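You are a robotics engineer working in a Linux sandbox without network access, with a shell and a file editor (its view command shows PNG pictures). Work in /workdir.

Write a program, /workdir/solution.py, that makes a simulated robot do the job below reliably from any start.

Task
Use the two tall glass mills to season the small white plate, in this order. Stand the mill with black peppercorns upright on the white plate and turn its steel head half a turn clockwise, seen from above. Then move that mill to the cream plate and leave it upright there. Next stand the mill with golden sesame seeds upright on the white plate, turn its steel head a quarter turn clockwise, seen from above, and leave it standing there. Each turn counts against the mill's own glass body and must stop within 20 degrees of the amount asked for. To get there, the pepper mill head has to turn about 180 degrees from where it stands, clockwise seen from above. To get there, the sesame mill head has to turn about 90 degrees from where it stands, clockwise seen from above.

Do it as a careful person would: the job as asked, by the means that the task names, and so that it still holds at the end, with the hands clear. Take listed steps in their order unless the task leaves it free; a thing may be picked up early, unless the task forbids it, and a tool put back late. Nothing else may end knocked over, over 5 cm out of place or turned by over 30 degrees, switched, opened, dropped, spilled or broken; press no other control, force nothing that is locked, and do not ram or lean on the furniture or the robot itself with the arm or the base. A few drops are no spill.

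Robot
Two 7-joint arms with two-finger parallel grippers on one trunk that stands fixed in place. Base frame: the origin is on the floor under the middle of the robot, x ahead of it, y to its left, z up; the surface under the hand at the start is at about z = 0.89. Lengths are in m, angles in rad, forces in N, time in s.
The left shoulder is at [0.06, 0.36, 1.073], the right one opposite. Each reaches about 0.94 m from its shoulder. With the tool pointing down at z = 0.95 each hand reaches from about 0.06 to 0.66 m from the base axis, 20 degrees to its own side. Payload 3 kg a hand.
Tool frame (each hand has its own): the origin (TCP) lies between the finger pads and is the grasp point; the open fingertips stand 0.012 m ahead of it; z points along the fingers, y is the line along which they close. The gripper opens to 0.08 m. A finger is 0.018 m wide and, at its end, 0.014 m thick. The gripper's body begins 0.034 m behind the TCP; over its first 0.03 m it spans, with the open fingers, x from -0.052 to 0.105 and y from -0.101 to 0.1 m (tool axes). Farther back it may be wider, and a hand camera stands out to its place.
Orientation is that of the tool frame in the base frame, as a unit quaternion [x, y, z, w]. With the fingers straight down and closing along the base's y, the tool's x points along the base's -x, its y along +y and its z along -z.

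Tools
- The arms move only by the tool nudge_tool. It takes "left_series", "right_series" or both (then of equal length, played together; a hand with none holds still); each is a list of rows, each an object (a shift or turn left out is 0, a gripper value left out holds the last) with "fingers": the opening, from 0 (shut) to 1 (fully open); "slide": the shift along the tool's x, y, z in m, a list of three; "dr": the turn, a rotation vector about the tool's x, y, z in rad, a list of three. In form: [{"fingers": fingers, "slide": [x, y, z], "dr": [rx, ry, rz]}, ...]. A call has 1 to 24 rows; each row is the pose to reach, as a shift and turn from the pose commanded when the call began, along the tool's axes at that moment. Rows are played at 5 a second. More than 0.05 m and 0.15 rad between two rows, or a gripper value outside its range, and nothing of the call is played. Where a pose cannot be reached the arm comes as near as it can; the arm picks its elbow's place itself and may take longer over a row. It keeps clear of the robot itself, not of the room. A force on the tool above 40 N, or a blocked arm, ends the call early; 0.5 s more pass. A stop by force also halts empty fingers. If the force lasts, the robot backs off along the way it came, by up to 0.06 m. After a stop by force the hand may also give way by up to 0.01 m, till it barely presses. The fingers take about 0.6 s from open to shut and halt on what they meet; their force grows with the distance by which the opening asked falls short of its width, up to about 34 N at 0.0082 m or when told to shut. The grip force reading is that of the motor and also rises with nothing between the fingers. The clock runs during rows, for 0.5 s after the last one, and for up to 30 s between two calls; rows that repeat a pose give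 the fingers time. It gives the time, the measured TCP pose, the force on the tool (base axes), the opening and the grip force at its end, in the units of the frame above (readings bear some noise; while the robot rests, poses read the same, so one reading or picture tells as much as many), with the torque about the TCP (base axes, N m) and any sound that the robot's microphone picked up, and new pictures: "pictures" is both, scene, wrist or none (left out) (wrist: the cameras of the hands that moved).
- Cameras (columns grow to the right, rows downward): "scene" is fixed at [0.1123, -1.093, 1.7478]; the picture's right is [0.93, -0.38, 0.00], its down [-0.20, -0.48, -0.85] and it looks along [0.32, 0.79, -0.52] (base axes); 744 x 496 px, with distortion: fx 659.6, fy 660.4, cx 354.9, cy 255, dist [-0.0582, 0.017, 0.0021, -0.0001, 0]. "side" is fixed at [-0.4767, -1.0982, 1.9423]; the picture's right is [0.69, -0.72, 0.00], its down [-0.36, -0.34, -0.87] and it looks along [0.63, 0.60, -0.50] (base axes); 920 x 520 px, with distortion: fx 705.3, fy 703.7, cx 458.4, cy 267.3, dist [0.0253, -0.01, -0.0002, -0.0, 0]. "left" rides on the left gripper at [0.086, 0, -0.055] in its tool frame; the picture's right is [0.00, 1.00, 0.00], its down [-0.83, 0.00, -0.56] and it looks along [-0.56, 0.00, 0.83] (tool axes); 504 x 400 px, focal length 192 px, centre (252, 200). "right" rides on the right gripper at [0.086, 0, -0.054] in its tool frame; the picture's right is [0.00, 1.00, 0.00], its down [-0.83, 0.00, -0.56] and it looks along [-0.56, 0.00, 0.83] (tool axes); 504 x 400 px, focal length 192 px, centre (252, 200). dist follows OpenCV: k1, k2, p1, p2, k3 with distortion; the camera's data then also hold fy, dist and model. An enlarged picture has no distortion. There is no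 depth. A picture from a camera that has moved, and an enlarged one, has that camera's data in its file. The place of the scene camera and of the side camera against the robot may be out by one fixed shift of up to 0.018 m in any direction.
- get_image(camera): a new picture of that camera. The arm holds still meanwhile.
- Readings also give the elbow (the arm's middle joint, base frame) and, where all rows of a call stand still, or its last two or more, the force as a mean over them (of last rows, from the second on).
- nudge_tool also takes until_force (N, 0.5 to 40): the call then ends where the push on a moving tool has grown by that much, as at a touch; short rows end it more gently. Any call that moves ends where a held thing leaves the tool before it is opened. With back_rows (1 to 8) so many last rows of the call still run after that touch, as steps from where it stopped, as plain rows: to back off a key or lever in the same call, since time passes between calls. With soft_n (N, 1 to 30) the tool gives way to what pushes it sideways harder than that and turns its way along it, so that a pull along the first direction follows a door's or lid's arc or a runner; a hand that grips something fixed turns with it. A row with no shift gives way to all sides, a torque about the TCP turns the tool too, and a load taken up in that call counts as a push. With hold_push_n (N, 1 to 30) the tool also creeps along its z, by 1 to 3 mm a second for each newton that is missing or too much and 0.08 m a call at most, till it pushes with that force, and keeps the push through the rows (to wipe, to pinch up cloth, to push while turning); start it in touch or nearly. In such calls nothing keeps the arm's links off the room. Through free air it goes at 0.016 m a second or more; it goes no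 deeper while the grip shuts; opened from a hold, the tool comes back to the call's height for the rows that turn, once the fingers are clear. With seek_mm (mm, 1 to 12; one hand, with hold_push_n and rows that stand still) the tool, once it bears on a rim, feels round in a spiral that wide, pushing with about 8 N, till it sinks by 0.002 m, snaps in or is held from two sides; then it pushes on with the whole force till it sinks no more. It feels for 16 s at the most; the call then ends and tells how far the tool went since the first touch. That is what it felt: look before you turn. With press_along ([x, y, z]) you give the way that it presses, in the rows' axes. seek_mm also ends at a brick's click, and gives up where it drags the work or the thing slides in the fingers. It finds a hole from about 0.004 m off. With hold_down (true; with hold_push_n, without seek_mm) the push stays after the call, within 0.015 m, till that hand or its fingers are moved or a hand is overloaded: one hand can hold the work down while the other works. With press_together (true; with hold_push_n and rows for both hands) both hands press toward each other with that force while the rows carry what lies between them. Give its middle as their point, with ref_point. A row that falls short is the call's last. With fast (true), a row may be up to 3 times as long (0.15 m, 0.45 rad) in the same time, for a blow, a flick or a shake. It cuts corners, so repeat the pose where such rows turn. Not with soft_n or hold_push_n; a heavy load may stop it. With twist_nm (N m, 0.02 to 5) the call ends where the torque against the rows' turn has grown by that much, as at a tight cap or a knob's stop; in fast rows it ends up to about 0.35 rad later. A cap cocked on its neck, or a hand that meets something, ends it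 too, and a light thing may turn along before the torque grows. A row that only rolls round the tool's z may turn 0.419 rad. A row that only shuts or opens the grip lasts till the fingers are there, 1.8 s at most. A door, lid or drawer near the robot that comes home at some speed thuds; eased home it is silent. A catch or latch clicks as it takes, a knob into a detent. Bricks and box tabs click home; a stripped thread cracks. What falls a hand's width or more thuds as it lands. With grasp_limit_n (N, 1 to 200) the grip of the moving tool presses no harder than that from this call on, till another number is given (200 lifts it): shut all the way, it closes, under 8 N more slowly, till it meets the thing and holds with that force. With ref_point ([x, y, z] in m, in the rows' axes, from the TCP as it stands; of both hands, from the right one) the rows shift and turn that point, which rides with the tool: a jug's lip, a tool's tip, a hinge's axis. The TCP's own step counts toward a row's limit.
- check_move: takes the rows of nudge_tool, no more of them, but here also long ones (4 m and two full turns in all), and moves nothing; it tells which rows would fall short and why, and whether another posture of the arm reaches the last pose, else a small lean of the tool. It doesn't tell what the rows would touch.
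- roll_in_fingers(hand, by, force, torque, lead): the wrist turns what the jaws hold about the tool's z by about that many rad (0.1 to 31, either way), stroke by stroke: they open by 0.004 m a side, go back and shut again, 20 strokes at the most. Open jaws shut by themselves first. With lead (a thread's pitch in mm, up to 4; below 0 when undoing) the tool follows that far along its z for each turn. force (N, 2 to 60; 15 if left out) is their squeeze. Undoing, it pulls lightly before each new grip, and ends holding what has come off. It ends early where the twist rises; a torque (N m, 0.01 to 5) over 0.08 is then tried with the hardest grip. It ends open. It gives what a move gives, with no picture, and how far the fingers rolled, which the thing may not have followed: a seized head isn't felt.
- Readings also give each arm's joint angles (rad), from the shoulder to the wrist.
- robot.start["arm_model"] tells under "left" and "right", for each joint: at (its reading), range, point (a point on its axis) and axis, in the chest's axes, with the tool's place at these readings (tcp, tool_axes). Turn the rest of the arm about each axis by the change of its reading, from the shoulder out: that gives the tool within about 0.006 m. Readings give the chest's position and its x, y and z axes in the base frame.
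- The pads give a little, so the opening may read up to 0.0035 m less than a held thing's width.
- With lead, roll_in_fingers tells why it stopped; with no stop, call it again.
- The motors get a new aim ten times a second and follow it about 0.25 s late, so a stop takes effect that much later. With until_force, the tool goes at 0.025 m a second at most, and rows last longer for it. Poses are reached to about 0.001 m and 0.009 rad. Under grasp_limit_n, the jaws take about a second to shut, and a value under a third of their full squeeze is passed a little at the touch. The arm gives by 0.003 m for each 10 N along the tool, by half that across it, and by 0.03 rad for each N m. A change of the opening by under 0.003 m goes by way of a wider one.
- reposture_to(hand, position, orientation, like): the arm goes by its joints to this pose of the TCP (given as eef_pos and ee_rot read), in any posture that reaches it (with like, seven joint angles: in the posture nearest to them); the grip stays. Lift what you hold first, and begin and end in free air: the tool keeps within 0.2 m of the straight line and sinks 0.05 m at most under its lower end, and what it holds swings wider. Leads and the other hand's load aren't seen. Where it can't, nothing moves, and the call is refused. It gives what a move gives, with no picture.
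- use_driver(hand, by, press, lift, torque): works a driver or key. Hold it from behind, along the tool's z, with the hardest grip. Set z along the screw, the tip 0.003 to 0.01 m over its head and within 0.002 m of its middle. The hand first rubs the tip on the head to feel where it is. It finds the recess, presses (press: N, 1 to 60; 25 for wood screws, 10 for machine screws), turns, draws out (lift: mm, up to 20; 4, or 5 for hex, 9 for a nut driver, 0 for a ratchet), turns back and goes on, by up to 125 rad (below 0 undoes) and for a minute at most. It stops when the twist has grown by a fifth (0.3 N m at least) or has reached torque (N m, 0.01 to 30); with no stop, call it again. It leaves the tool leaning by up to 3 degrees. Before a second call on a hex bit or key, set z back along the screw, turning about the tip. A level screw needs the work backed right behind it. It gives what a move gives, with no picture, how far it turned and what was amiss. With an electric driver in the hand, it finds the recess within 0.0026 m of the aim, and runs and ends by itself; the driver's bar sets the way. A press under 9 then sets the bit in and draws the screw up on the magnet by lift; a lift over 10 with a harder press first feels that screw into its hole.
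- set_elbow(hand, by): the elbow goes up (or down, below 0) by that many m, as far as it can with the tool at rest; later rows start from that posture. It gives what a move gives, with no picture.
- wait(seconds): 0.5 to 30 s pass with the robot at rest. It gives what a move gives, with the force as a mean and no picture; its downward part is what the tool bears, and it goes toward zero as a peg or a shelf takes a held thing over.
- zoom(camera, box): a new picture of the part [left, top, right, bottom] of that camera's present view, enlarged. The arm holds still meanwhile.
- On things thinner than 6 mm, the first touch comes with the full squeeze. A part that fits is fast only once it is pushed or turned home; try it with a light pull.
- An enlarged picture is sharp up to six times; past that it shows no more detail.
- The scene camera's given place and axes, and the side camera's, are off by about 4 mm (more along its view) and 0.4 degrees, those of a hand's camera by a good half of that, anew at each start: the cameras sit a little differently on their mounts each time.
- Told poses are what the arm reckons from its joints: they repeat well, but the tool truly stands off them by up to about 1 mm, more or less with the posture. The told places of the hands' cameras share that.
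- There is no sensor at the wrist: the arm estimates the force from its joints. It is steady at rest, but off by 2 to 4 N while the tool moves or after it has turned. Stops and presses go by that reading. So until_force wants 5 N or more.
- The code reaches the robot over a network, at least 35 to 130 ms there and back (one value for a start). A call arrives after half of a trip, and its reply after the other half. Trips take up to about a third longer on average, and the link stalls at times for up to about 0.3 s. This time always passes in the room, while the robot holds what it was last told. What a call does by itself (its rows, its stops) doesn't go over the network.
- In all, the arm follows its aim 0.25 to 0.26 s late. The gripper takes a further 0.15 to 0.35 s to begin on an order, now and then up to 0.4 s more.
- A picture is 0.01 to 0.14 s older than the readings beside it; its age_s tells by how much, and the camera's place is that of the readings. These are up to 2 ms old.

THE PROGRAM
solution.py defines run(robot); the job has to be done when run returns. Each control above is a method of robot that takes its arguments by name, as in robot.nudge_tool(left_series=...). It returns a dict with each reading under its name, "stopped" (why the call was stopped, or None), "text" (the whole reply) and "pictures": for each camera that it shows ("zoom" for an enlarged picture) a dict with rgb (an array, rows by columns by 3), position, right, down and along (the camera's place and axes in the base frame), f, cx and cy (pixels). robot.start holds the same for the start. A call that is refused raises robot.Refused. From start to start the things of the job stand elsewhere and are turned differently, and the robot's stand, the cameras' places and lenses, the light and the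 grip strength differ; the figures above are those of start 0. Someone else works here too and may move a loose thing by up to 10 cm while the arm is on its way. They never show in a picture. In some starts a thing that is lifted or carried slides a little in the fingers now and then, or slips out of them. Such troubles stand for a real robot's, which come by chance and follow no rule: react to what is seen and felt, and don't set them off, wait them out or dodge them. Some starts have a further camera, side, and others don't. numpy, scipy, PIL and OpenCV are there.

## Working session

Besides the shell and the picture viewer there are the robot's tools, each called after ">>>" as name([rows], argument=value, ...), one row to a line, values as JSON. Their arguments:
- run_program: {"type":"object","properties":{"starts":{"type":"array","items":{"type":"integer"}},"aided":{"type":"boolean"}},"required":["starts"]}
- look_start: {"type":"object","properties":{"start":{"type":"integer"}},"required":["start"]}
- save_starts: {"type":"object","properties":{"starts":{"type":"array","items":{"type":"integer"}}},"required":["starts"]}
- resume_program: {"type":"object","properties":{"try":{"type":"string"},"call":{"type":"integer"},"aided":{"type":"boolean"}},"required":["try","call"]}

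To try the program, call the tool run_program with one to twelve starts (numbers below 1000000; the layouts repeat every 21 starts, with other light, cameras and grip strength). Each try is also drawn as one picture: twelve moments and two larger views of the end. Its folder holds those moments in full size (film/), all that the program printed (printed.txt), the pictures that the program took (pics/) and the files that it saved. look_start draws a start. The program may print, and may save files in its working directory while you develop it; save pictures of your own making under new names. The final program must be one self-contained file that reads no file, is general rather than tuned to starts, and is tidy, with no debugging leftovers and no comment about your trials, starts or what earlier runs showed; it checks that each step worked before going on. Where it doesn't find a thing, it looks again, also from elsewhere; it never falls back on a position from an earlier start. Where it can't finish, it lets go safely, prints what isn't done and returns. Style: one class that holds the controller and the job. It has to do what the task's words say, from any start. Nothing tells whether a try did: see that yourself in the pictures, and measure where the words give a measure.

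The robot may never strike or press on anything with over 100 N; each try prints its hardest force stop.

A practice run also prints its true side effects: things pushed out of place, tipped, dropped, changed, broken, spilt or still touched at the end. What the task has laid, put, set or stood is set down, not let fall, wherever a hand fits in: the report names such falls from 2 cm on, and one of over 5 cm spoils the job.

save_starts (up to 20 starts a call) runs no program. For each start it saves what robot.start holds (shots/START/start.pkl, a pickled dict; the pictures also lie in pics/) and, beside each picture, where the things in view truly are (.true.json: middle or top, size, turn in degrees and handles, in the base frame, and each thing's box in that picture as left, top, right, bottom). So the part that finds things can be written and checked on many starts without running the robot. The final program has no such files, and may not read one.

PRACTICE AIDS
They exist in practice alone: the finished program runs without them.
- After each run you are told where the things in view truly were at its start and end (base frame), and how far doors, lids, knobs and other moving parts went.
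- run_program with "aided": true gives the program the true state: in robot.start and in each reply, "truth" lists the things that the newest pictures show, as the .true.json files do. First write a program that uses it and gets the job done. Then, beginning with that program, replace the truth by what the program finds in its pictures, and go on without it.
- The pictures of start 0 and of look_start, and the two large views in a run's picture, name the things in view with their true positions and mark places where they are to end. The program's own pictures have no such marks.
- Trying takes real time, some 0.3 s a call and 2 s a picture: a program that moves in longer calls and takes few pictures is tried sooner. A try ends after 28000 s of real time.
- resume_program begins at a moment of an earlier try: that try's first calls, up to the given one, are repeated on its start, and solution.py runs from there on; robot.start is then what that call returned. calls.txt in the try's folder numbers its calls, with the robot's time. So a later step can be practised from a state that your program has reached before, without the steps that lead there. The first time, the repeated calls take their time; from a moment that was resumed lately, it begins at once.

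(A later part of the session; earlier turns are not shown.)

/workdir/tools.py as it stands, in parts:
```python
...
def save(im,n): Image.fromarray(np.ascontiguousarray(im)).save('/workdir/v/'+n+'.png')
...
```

```bash
cd /workdir && ls runs/019_start2119 && head -c 1500 runs/019_start2119/calls.txt; echo; cat runs/019_start2119/printed.txt; cut -c1-110 runs/019_start2119/calls.txt | awk '{printf "%s | ", $0} NR%3==0{print ""}' | head -90; cat dev_log.py; cat st.py
```

```text
calls.txt
film
film.png
pics
printed.txt
solution.py
1 2.2 s nudge_tool
2 2.2 s zoom
3 4.4 s nudge_tool
4 4.4 s zoom
5 4.5 s zoom
6 5.1 s zoom
7 5.6 s zoom
8 6.0 s zoom
9 9.2 s reposture_to
10 10.8 s reposture_to
11 12.6 s reposture_to
12 14.0 s reposture_to
13 14.0 s zoom
14 15.6 s nudge_tool
15 15.7 s zoom
16 17.2 s nudge_tool
17 17.3 s zoom
18 18.7 s nudge_tool
19 18.8 s zoom
20 20.6 s nudge_tool
21 23.0 s nudge_tool
22 23.1 s zoom
23 24.8 s nudge_tool
24 25.8 s wait
25 25.8 s zoom
26 28.0 s nudge_tool
27 28.0 s zoom
28 30.2 s nudge_tool
29 30.2 s zoom
30 33.3 s nudge_tool
31 34.4 s nudge_tool
32 34.5 s zoom
33 36.4 s nudge_tool
34 37.6 s nudge_tool
35 39.1 s nudge_tool
36 40.3 s nudge_tool
37 41.4 s reposture_to
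38 42.9 s reposture_to
39 44.6 s reposture_to
40 46.2 s reposture_to
41 46.2 s zoom
42 46.5 s zoom
43 50.9 s reposture_to
44 52.8 s reposture_to
45 52.8 s zoom
46 54.2 s nudge_tool
47 54.2 s zoom
48 55.5 s nudge_tool
49 55.6 s zoom
50 57.4 s nudge_tool
51 59.4 s nudge_tool
52 61.1 s reposture_to
53 62.9 s reposture_to
54 64.3 s reposture_to
55 65.0 s nudge_tool
56 66.0 s nudge_tool
57 68.3 s nudge_tool
58 70.2 s nudge_tool
59 72.3 s nudge_tool
60 73.6 s nudge_tool
61 75.8 s nudge_tool
62 77.8 s nudge_tool
63 80.0 s nudge_tool
64 81.3 s nudge_tool
65 83.4 s nudge_tool
66 85.3 s nudge_tool
67 87.4 s nudge_tool
68 88.8 s nudge_tool
69 90.9 s nudge_tool
70 92.8 s nudge_tool
71 94.9 s nudge_tool
72 96.2 s nudge_tool
73 98.4 s nudge_tool
74 99.7 s nudge_tool
75 101.3 s reposture_to
76 103.6 s reposture_to
77 105.1 s repos
Done: turned the pepper mill by 179 and the sesame mill by 90 degrees.
1 2.2 s nudge_tool | 2 2.2 s zoom | 3 4.4 s nudge_tool | 
4 4.4 s zoom | 5 4.5 s zoom | 6 5.1 s zoom | 
7 5.6 s zoom | 8 6.0 s zoom | 9 9.2 s reposture_to | 
10 10.8 s reposture_to | 11 12.6 s reposture_to | 12 14.0 s reposture_to | 
13 14.0 s zoom | 14 15.6 s nudge_tool | 15 15.7 s zoom | 
16 17.2 s nudge_tool | 17 17.3 s zoom | 18 18.7 s nudge_tool | 
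19 18.8 s zoom | 20 20.6 s nudge_tool | 21 23.0 s nudge_tool | 
22 23.1 s zoom | 23 24.8 s nudge_tool | 24 25.8 s wait | 
25 25.8 s zoom | 26 28.0 s nudge_tool | 27 28.0 s zoom | 
28 30.2 s nudge_tool | 29 30.2 s zoom | 30 33.3 s nudge_tool | 
31 34.4 s nudge_tool | 32 34.5 s zoom | 33 36.4 s nudge_tool | 
34 37.6 s nudge_tool | 35 39.1 s nudge_tool | 36 40.3 s nudge_tool | 
37 41.4 s reposture_to | 38 42.9 s reposture_to | 39 44.6 s reposture_to | 
40 46.2 s reposture_to | 41 46.2 s zoom | 42 46.5 s zoom | 
43 50.9 s reposture_to | 44 52.8 s reposture_to | 45 52.8 s zoom | 
46 54.2 s nudge_tool | 47 54.2 s zoom | 48 55.5 s nudge_tool | 
49 55.6 s zoom | 50 57.4 s nudge_tool | 51 59.4 s nudge_tool | 
52 61.1 s reposture_to | 53 62.9 s reposture_to | 54 64.3 s reposture_to | 
55 65.0 s nudge_tool | 56 66.0 s nudge_tool | 57 68.3 s nudge_tool | 
58 70.2 s nudge_tool | 59 72.3 s nudge_tool | 60 73.6 s nudge_tool | 
61 75.8 s nudge_tool | 62 77.8 s nudge_tool | 63 80.0 s nudge_tool | 
64 81.3 s nudge_tool | 65 83.4 s nudge_tool | 66 85.3 s nudge_tool | 
67 87.4 s nudge_tool | 68 88.8 s nudge_tool | 69 90.9 s nudge_tool | 
70 92.8 s nudge_tool | 71 94.9 s nudge_tool | 72 96.2 s nudge_tool | 
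73 98.4 s nudge_tool | 74 99.7 s nudge_tool | 75 101.3 s reposture_to | 
76 103.6 s reposture_to | 77 105.1 s reposture_to | 78 106.8 s nudge_tool | 
79 107.6 s nudge_tool | 80 108.9 s nudge_tool | 81 110.5 s nudge_tool | 
82 111.4 s reposture_to | 83 113.2 s reposture_to | 84 115.1 s reposture_to | 
85 115.1 s zoom | 86 115.4 s zoom | 87 118.8 s reposture_to | 
88 121.0 s reposture_to | 89 121.9 s reposture_to | 90 122.8 s reposture_to | 
91 122.8 s zoom | 92 124.1 s nudge_tool | 93 124.2 s zoom | 
94 125.5 s nudge_tool | 95 125.5 s zoom | 96 127.3 s nudge_tool | 
97 129.1 s nudge_tool | 98 129.1 s zoom | 99 129.3 s zoom | 
100 131.8 s nudge_tool | 101 131.8 s zoom | 102 134.2 s nudge_tool | 
103 136.6 s nudge_tool | 104 136.6 s zoom | 105 138.4 s nudge_tool | 
106 140.1 s nudge_tool | 107 140.1 s zoom | 108 142.7 s nudge_tool | 
109 144.1 s nudge_tool | 110 144.1 s zoom | 111 146.1 s nudge_tool | 
112 146.1 s zoom | 113 148.1 s nudge_tool | 114 148.2 s zoom | 
115 150.1 s nudge_tool | 116 150.1 s zoom | 117 152.1 s nudge_tool | 
118 152.1 s zoom | 119 155.1 s nudge_tool | 120 156.1 s nudge_tool | 
121 156.2 s zoom | 122 157.8 s nudge_tool | 123 158.9 s nudge_tool | 
124 160.6 s nudge_tool | 125 161.8 s nudge_tool | 126 163.3 s reposture_to | 
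127 165.0 s reposture_to | 128 166.6 s reposture_to | 129 166.7 s zoom | 
130 166.9 s zoom | 131 170.0 s reposture_to | 132 171.7 s reposture_to | 
133 174.1 s reposture_to | 134 175.5 s reposture_to | 135 175.6 s zoom | 
136 177.6 s nudge_tool | 137 177.7 s zoom | 138 179.2 s nudge_tool | 
139 179.3 s zoom | 140 181.0 s nudge_tool | 141 183.0 s nudge_tool | 
142 183.1 s zoom | 143 183.3 s zoom | 144 185.7 s nudge_tool | 
145 185.7 s zoom | 146 188.2 s nudge_tool | 147 189.8 s nudge_tool | 
148 189.8 s zoom | 149 191.7 s nudge_tool | 150 193.1 s nudge_tool | 
151 193.2 s zoom | 152 195.3 s nudge_tool | 153 195.3 s zoom | 
154 197.4 s nudge_tool | 155 197.5 s zoom | 156 198.6 s nudge_tool | 
157 198.6 s zoom | 158 201.2 s nudge_tool | 159 201.2 s zoom | 
160 203.8 s nudge_tool | 161 203.8 s zoom | 162 205.6 s nudge_tool | 
163 205.6 s zoom | 164 205.8 s zoom | 165 209.7 s nudge_tool | 
166 209.7 s zoom | 167 211.4 s nudge_tool | 168 211.5 s zoom | 
169 213.2 s nudge_tool | 170 213.2 s zoom | 171 216.3 s nudge_tool | 
172 217.5 s nudge_tool | 173 217.5 s zoom | 174 218.9 s nudge_tool | 
175 220.0 s nudge_tool | 176 221.3 s nudge_tool | 177 222.6 s nudge_tool | 
178 223.9 s reposture_to | 179 225.5 s reposture_to | 180 227.2 s reposture_to | 
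181 228.7 s reposture_to | 182 228.8 s zoom | 183 229.0 s zoom | 
184 232.7 s reposture_to | 185 234.5 s reposture_to | 186 235.5 s reposture_to | 
187 235.6 s zoom | 188 236.9 s nudge_tool | 189 237.0 s zoom | 
190 238.3 s nudge_tool | 191 238.3 s zoom | 192 240.0 s nudge_tool | 
193 241.8 s nudge_tool | 194 244.0 s reposture_to | 195 246.3 s reposture_to | 
196 247.0 s nudge_tool | 197 248.0 s nudge_tool | 198 251.1 s nudge_tool | 
199 253.1 s nudge_tool | 200 255.3 s nudge_tool | 201 256.6 s nudge_tool | 
202 258.7 s nudge_tool | 203 260.6 s nudge_tool | 204 262.7 s nudge_tool | 
205 264.1 s nudge_tool | 206 266.2 s nudge_tool | 207 267.5 s nudge_tool | 
208 269.4 s reposture_to | 209 271.4 s reposture_to | 210 273.2 s nudge_tool | 
211 273.9 s nudge_tool | 212 275.2 s nudge_tool | 213 276.8 s nudge_tool | 
214 277.8 s reposture_to | 215 279.5 s reposture_to | 216 281.8 s reposture_to | 
217 283.4 s reposture_to | 218 283.5 s zoom | 219 283.8 s zoom | 

# ======================= DEV (logging only) =======================
import pickle, time, traceback
np.set_printoptions(precision=4,suppress=True,linewidth=200)
LOG=open('log.txt','w')
def log(*a): print(*a,file=LOG,flush=True)
class Proxy:
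    def __init__(s,robot):
        s._r=robot; s.start=robot.start; s.Refused=robot.Refused; s.n=0; s.truth={}; s.eat(robot.start); s.events=[]; s.t=0
    def eat(s,r):
        s.fresh=set()
        for t in r.get('truth') or []:
            n={'pepper mill':'pepper','sesame mill':'sesame','pepper mill head':'pepper head','sesame mill head':'sesame head'}.get(t['name'])
            if t['name']=='side plate': n='white' if t['size'][0]<0.19 else 'cream'
            if n: s.truth[n]=t; s.fresh.add(n)
    def __getattr__(s,name):
        f=getattr(s._r,name)
        def g(**kw):
            s.n+=1
            try: r=f(**kw)
            except s.Refused as e:
                log(s.n,name,'REFUSED',e,kw); s.events.append('%d refused'%s.n); raise
            s.eat(r); s.t=r.get('time',s.t)
            h=kw.get('hand') or ('left' if 'left_series' in kw else 'right' if 'right_series' in kw else None)
            if h and 'time' in r and h+'_eef_pos' in r:
                extra=[(k,r[k]) for k in r if not k.startswith(('left_','right_','chest','truth','pict','text','time','stopped','left joints','right joints'))]
                log(' ',s.n,name[:4],h[0],r['time'],r[h+'_eef_pos'],'F',r[h+'_contact_force'],'w',r[h+'_width'],r[h+'_grasp_force'],
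                    'dq %.3f'%np.abs(np.array(kw['like'])-r[h+'_joint angles']).max() if 'like' in kw else '',r['stopped'] or '',extra or '')
                if extra or (r['stopped'] and kw.get('until_force')!=7): s.events.append('%d %s %s'%(s.n,str(r['stopped'])[:40],str(extra or '')[:40]))
            elif name=='wait': log(' ',s.n,'wait',r['time'],[(r[x+'_width'],r[x+'_grasp_force']) for x in HANDS])
            return r
        return g
def brief(r):
    if isinstance(r,dict): return {k:(brief(v) if isinstance(v,dict) else len(v) if isinstance(v,list) else round(float(v),3) if isinstance(v,(float,np.floating)) else v) for k,v in r.items() if not isinstance(v,np.ndarray)}
    if isinstance(r,tuple): return [brief(x) for x in r]
    return r
def trace(cls,names):
    for n in names:
        def w(f,n=n):
            def g(self,*a,**k):
                t=time.process_time(); quiet=n.startswith(('plan','best'))
                if not quiet: log('>',n,[x for x in a if isinstance(x,str)])
                if n in('make_room','put_aside','give_up'): self.robot.events.append('%d %s'%(self.robot.n,n))
                r=f(self,*a,**k)
                if quiet or r is not None: log('<',n,len(r) if isinstance(r,list) else brief(r),'%.1fs'%(time.process_time()-t))
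                if (quiet and r is None) or r is False: self.robot.events.append('%d %s fail'%(self.robot.n,n))
                return r
            return g
        if hasattr(cls,n): setattr(cls,n,w(getattr(cls,n)))
class Dev(Seasoning):
    shots=[]; last={}; worst={}
    def tplace(s,n):
        t=s.robot.truth[n]; c=t['centre']
        return np.array([c[0],c[1],t['foot_top_z'][0]+(0.006 if n in PLATE_RADIUS else 0)])
    def prepare(s,hand,p):
        s.shots.append(dict(hand=hand,n=s.robot.n,cam={k:v for k,v in p.items() if k!='rgb'},truth=dict(s.robot.truth),fresh=set(s.robot.fresh),hold=s.hold and dict(s.hold),sink=s.sink,
            mills=dict(s.mills),plates=dict(s.plates),sideways={h:s.mounts[h]['sideways'] for h in HANDS},
            reading={k:v for k,v in s.reading.items() if k.startswith(('left_','right_'))},png=cv2.imencode('.png',p['rgb'])[1]))
        log('  shot',len(s.shots)-1,hand,'call',s.robot.n,'f %.0f'%p['f'])
        for n in s.robot.fresh&set(THINGS):
            if n in s.last and not s.holds(n) and not s.last[n][1] and apart(s.last[n][0],s.tplace(n))>0.004:
                log('   MOVED',n,s.last[n][0],s.tplace(n)); s.robot.events.append('%d MOVED %s %.0fmm'%(s.robot.n,n,1e3*apart(s.last[n][0],s.tplace(n))))
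            s.last[n]=s.tplace(n),s.holds(n)
            if s.holds(n):
                log('   in hand',((s.tplace(n)-s.pose(s.hold['hand'])[0])@tool_axes(s.hold['yaw'],0.0)*1e3).round(1),'tilt',s.robot.truth[n]['tilt'])
        return super().prepare(hand,p)
    def report(s,n,r):
        e='' if r is None or n not in s.robot.truth else ((r-s.tplace(n))[:2]*1e3).round(1)
        log('     ',n,'NOT FOUND' if r is None else r[:2],e,np.round(s.q,2),'' if n in s.robot.fresh else 'stale'); return r
    def find_mill(s,v,n,near): return s.report(n,super().find_mill(v,n,near))
    def find_plate(s,v,n,near): return s.report(n,super().find_plate(v,n,near))
    def find_sink(s,v): r=super().find_sink(v); log('      sink',r,np.round(s.q,2)); return r
    def look(s,*h,**k):
        r=super().look(*h,**k)
        if s.robot.truth: log('   merged',{n:((p-s.tplace(n))[:2]*1e3).round(1).tolist() for n,p in s.places().items() if n in s.robot.truth})
        return r
trace(Dev,'bring grind give_up move_mill make_room take carry put_aside withdraw turn_head plan_fetch plan_onward plan_turn plan_route plan_detour travel inspect'.split())
def run(robot):
    p=Proxy(robot); j=Dev(p)
    try: j.run()
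    except Exception: log(traceback.format_exc()); print(traceback.format_exc()[-600:])
    pickle.dump(dict(start=robot.start,shots=j.shots),open('shots.pkl','wb'))
    print('calls',p.n,'shots',len(j.shots),'events',p.events[:14])
import sys,glob,re,numpy as np
for f in sorted(glob.glob('/workdir/runs/%s*/log.txt'%sys.argv[1])):
    L=open(f).read().splitlines(); F=[];dq=[0];ih=[];M=[]
    for l in L:
        m=re.match(r'  (\d+) (\w+) (\w) \S+ \[.*?\] F \[(.*?)\]',l)
        if m: F.append((round(float(np.linalg.norm(eval(m[4])))),int(m[1])))
        m=re.search(r'dq (\S+)',l)
        if m: dq.append(float(m[1]))
        m=re.search(r'in hand \[(.*?)\] tilt (\d+)',l)
        if m: ih.append([*map(float,m[1].split()),int(m[2])])
        if 'merged' in l: M.append([np.hypot(*v) for k,v in sorted(eval(l[10:]).items())])
    ih=np.array(ih).reshape(-1,4); M=[m for m in M[1:] if len(m)==4]
    print(f.split('/')[3],'F',sorted(F)[-2:],'dq',sorted(dq)[-2:],'waits',sum(' wait ' in l for l in L),*(['h',sorted(set((-ih[:,0]/2).round()*2)),'depth',ih[:,2].min(),ih[:,2].max(),'tilt',ih[:,3].max(),'err c,p,s,w',np.max(M,0).round()] if len(ih) else []))
```

View /workdir/runs/019_start2119/film.png

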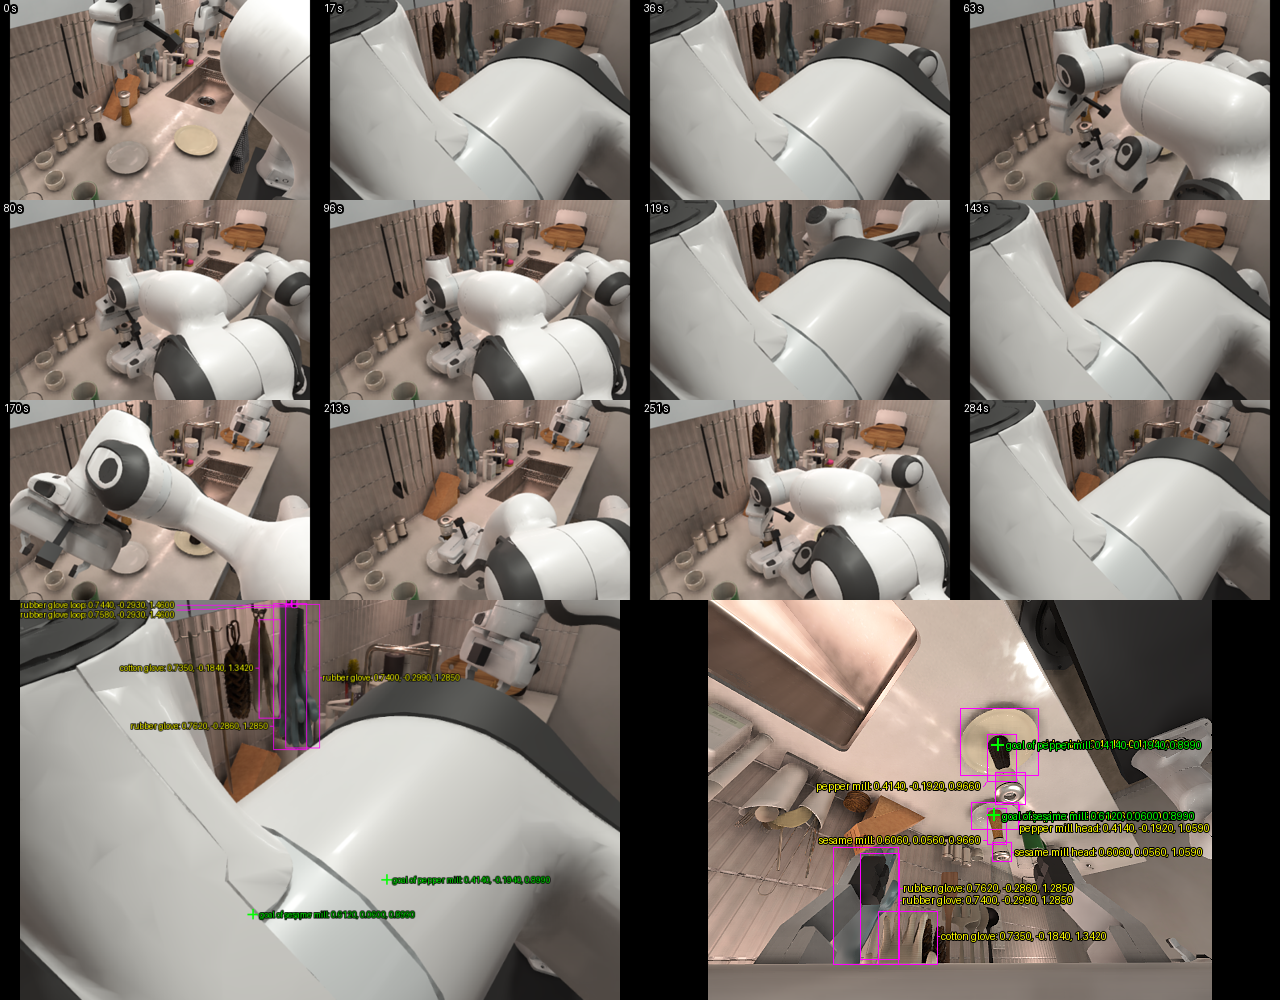

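```bash
cd /workdir && ls runs/019_start2119/pics | grep png | tr '\n' ' '; grep -n zoom runs/019_start2119/calls.txt | awk '{print NR": "$1}' | tr '\n' ' '; for d in runs/01[89]_*; do echo $d $(grep -c wait $d/calls.txt) $(grep -c zoom $d/calls.txt) $(grep -ci refus $d/calls.txt); done
```

```text
000_left.png 000_right.png 000_scene.png 000_side.png 002_zoom.png 004_zoom.png 005_zoom.png 006_zoom.png 008_zoom.png 009_zoom.png 015_zoom.png 017_zoom.png 020_zoom.png 022_zoom.png 026_zoom.png 029_zoom.png 031_zoom.png 034_zoom.png 037_zoom.png 048_zoom.png 049_zoom.png 053_zoom.png 055_zoom.png 057_zoom.png 103_zoom.png 104_zoom.png 110_zoom.png 112_zoom.png 115_zoom.png 118_zoom.png 119_zoom.png 121_zoom.png 125_zoom.png 128_zoom.png 132_zoom.png 134_zoom.png 136_zoom.png 138_zoom.png 141_zoom.png 144_zoom.png 153_zoom.png 154_zoom.png 160_zoom.png 162_zoom.png 165_zoom.png 168_zoom.png 169_zoom.png 171_zoom.png 175_zoom.png 178_zoom.png 180_zoom.png 182_zoom.png 184_zoom.png 187_zoom.png 189_zoom.png 191_zoom.png 192_zoom.png 194_zoom.png 196_zoom.png 199_zoom.png 202_zoom.png 212_zoom.png 213_zoom.png 217_zoom.png 219_zoom.png 222_zoom.png 252_zoom.png 253_zoom.png 1: 2:2 2: 4:4 3: 5:5 4: 6:6 5: 7:7 6: 8:8 7: 13:13 8: 15:15 9: 17:17 10: 19:19 11: 22:22 12: 25:25 13: 27:27 14: 29:29 15: 32:32 16: 41:41 17: 42:42 18: 45:45 19: 47:47 20: 49:49 21: 85:85 22: 86:86 23: 91:91 24: 93:93 25: 95:95 26: 98:98 27: 99:99 28: 101:101 29: 104:104 30: 107:107 31: 110:110 32: 112:112 33: 114:114 34: 116:116 35: 118:118 36: 121:121 37: 129:129 38: 130:130 39: 135:135 40: 137:137 41: 139:139 42: 142:142 43: 143:143 44: 145:145 45: 148:148 46: 151:151 47: 153:153 48: 155:155 49: 157:157 50: 159:159 51: 161:161 52: 163:163 53: 164:164 54: 166:166 55: 168:168 56: 170:170 57: 173:173 58: 182:182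 59: 183:183 60: 187:187 61: 189:189 62: 191:191 63: 218:218 64: 219:219 runs/018_start2100 0 49 0
runs/018_start2101 0 57 0
runs/018_start2102 0 53 0
runs/018_start2103 0 51 0
runs/018_start2104 0 59 0
runs/018_start2105 0 57 0
runs/018_start2106 0 53 0
runs/018_start2107 0 53 0
runs/018_start2108 0 63 0
runs/018_start2109 0 54 0
runs/018_start2110 0 59 0
runs/019_start2111 0 57 0
runs/019_start2112 0 52 0
runs/019_start2113 0 52 0
runs/019_start2114 0 58 0
runs/019_start2115 0 57 0
runs/019_start2116 0 50 0
runs/019_start2117 0 51 0
runs/019_start2118 0 54 0
runs/019_start2119 1 64 0
runs/019_start2120 0 56 0
```

```bash
cd /workdir && python - <<'E'
from PIL import Image, ImageDraw
d='runs/019_start2119/pics/'
ns=[5,6,8,9,118,119,121,125,128,168,169,175,178,191,192,253]
W=Image.new('RGB',(4*400,4*320))
for i,n in enumerate(ns):
    im=Image.open(d+'%03d_zoom.png'%n); im.thumbnail((400,320)); W.paste(im,(i%4*400,i//4*320)); ImageDraw.Draw(W).text((i%4*400+3,i//4*320+3),str(n),fill=(255,255,0))
W.save('v/m2119.png')
E
```

```text
(no output)
```

View /workdir/v/m2119.png

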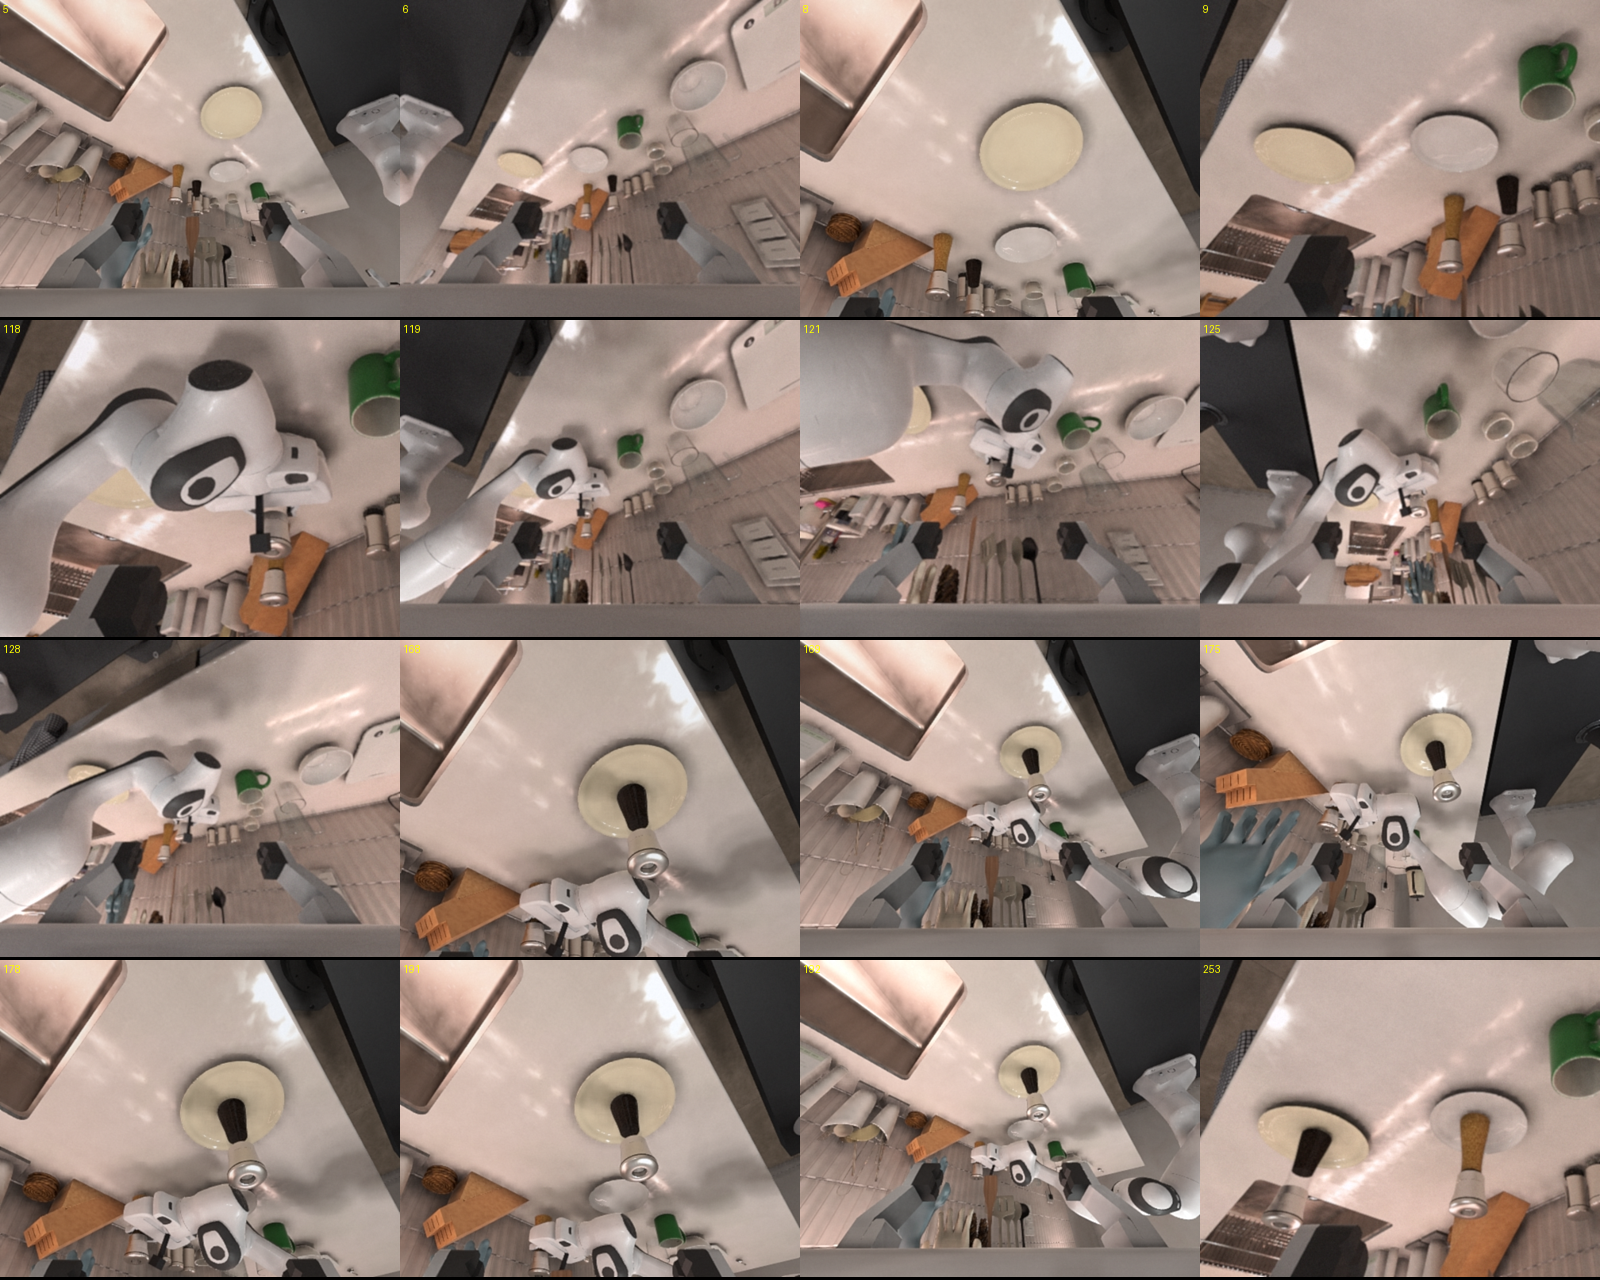

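```bash
cd /workdir && cat > seq.py <<'E'
import sys,glob,re
for f in sorted(glob.glob('/workdir/runs/%s*/calls.txt'%sys.argv[1])):
    s=''.join(l.split()[3][0] for l in open(f) if len(l.split())>3)
    print(f.split('/')[3],len(s),'takes',len(re.findall('rzn',s)),'locates',len(re.findall('rzz',s)),'second looks',len(re.findall('nzz',s[8:]))+len(re.findall('rzzz',s)),'waits',s.count('w'))
E
python seq.py '01[89]'
```

```text
018_start2100 168 takes 5 locates 5 second looks 0 waits 0
018_start2101 181 takes 5 locates 5 second looks 0 waits 0
018_start2102 171 takes 5 locates 5 second looks 0 waits 0
018_start2103 171 takes 5 locates 5 second looks 0 waits 0
018_start2104 185 takes 5 locates 5 second looks 2 waits 0
018_start2105 183 takes 5 locates 5 second looks 2 waits 0
018_start2106 170 takes 5 locates 5 second looks 0 waits 0
018_start2107 171 takes 5 locates 5 second looks 0 waits 0
018_start2108 201 takes 6 locates 6 second looks 0 waits 0
018_start2109 176 takes 5 locates 5 second looks 0 waits 0
018_start2110 186 takes 5 locates 5 second looks 0 waits 0
019_start2111 180 takes 5 locates 5 second looks 0 waits 0
019_start2112 170 takes 5 locates 5 second looks 0 waits 0
019_start2113 171 takes 5 locates 5 second looks 0 waits 0
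019_start2114 183 takes 5 locates 5 second looks 2 waits 0
019_start2115 181 takes 5 locates 5 second looks 2 waits 0
019_start2116 169 takes 5 locates 5 second looks 0 waits 0
019_start2117 170 takes 5 locates 5 second looks 0 waits 0
019_start2118 224 takes 5 locates 5 second looks 0 waits 0
019_start2119 219 takes 5 locates 5 second looks 3 waits 1
019_start2120 180 takes 5 locates 5 second looks 0 waits 0
```

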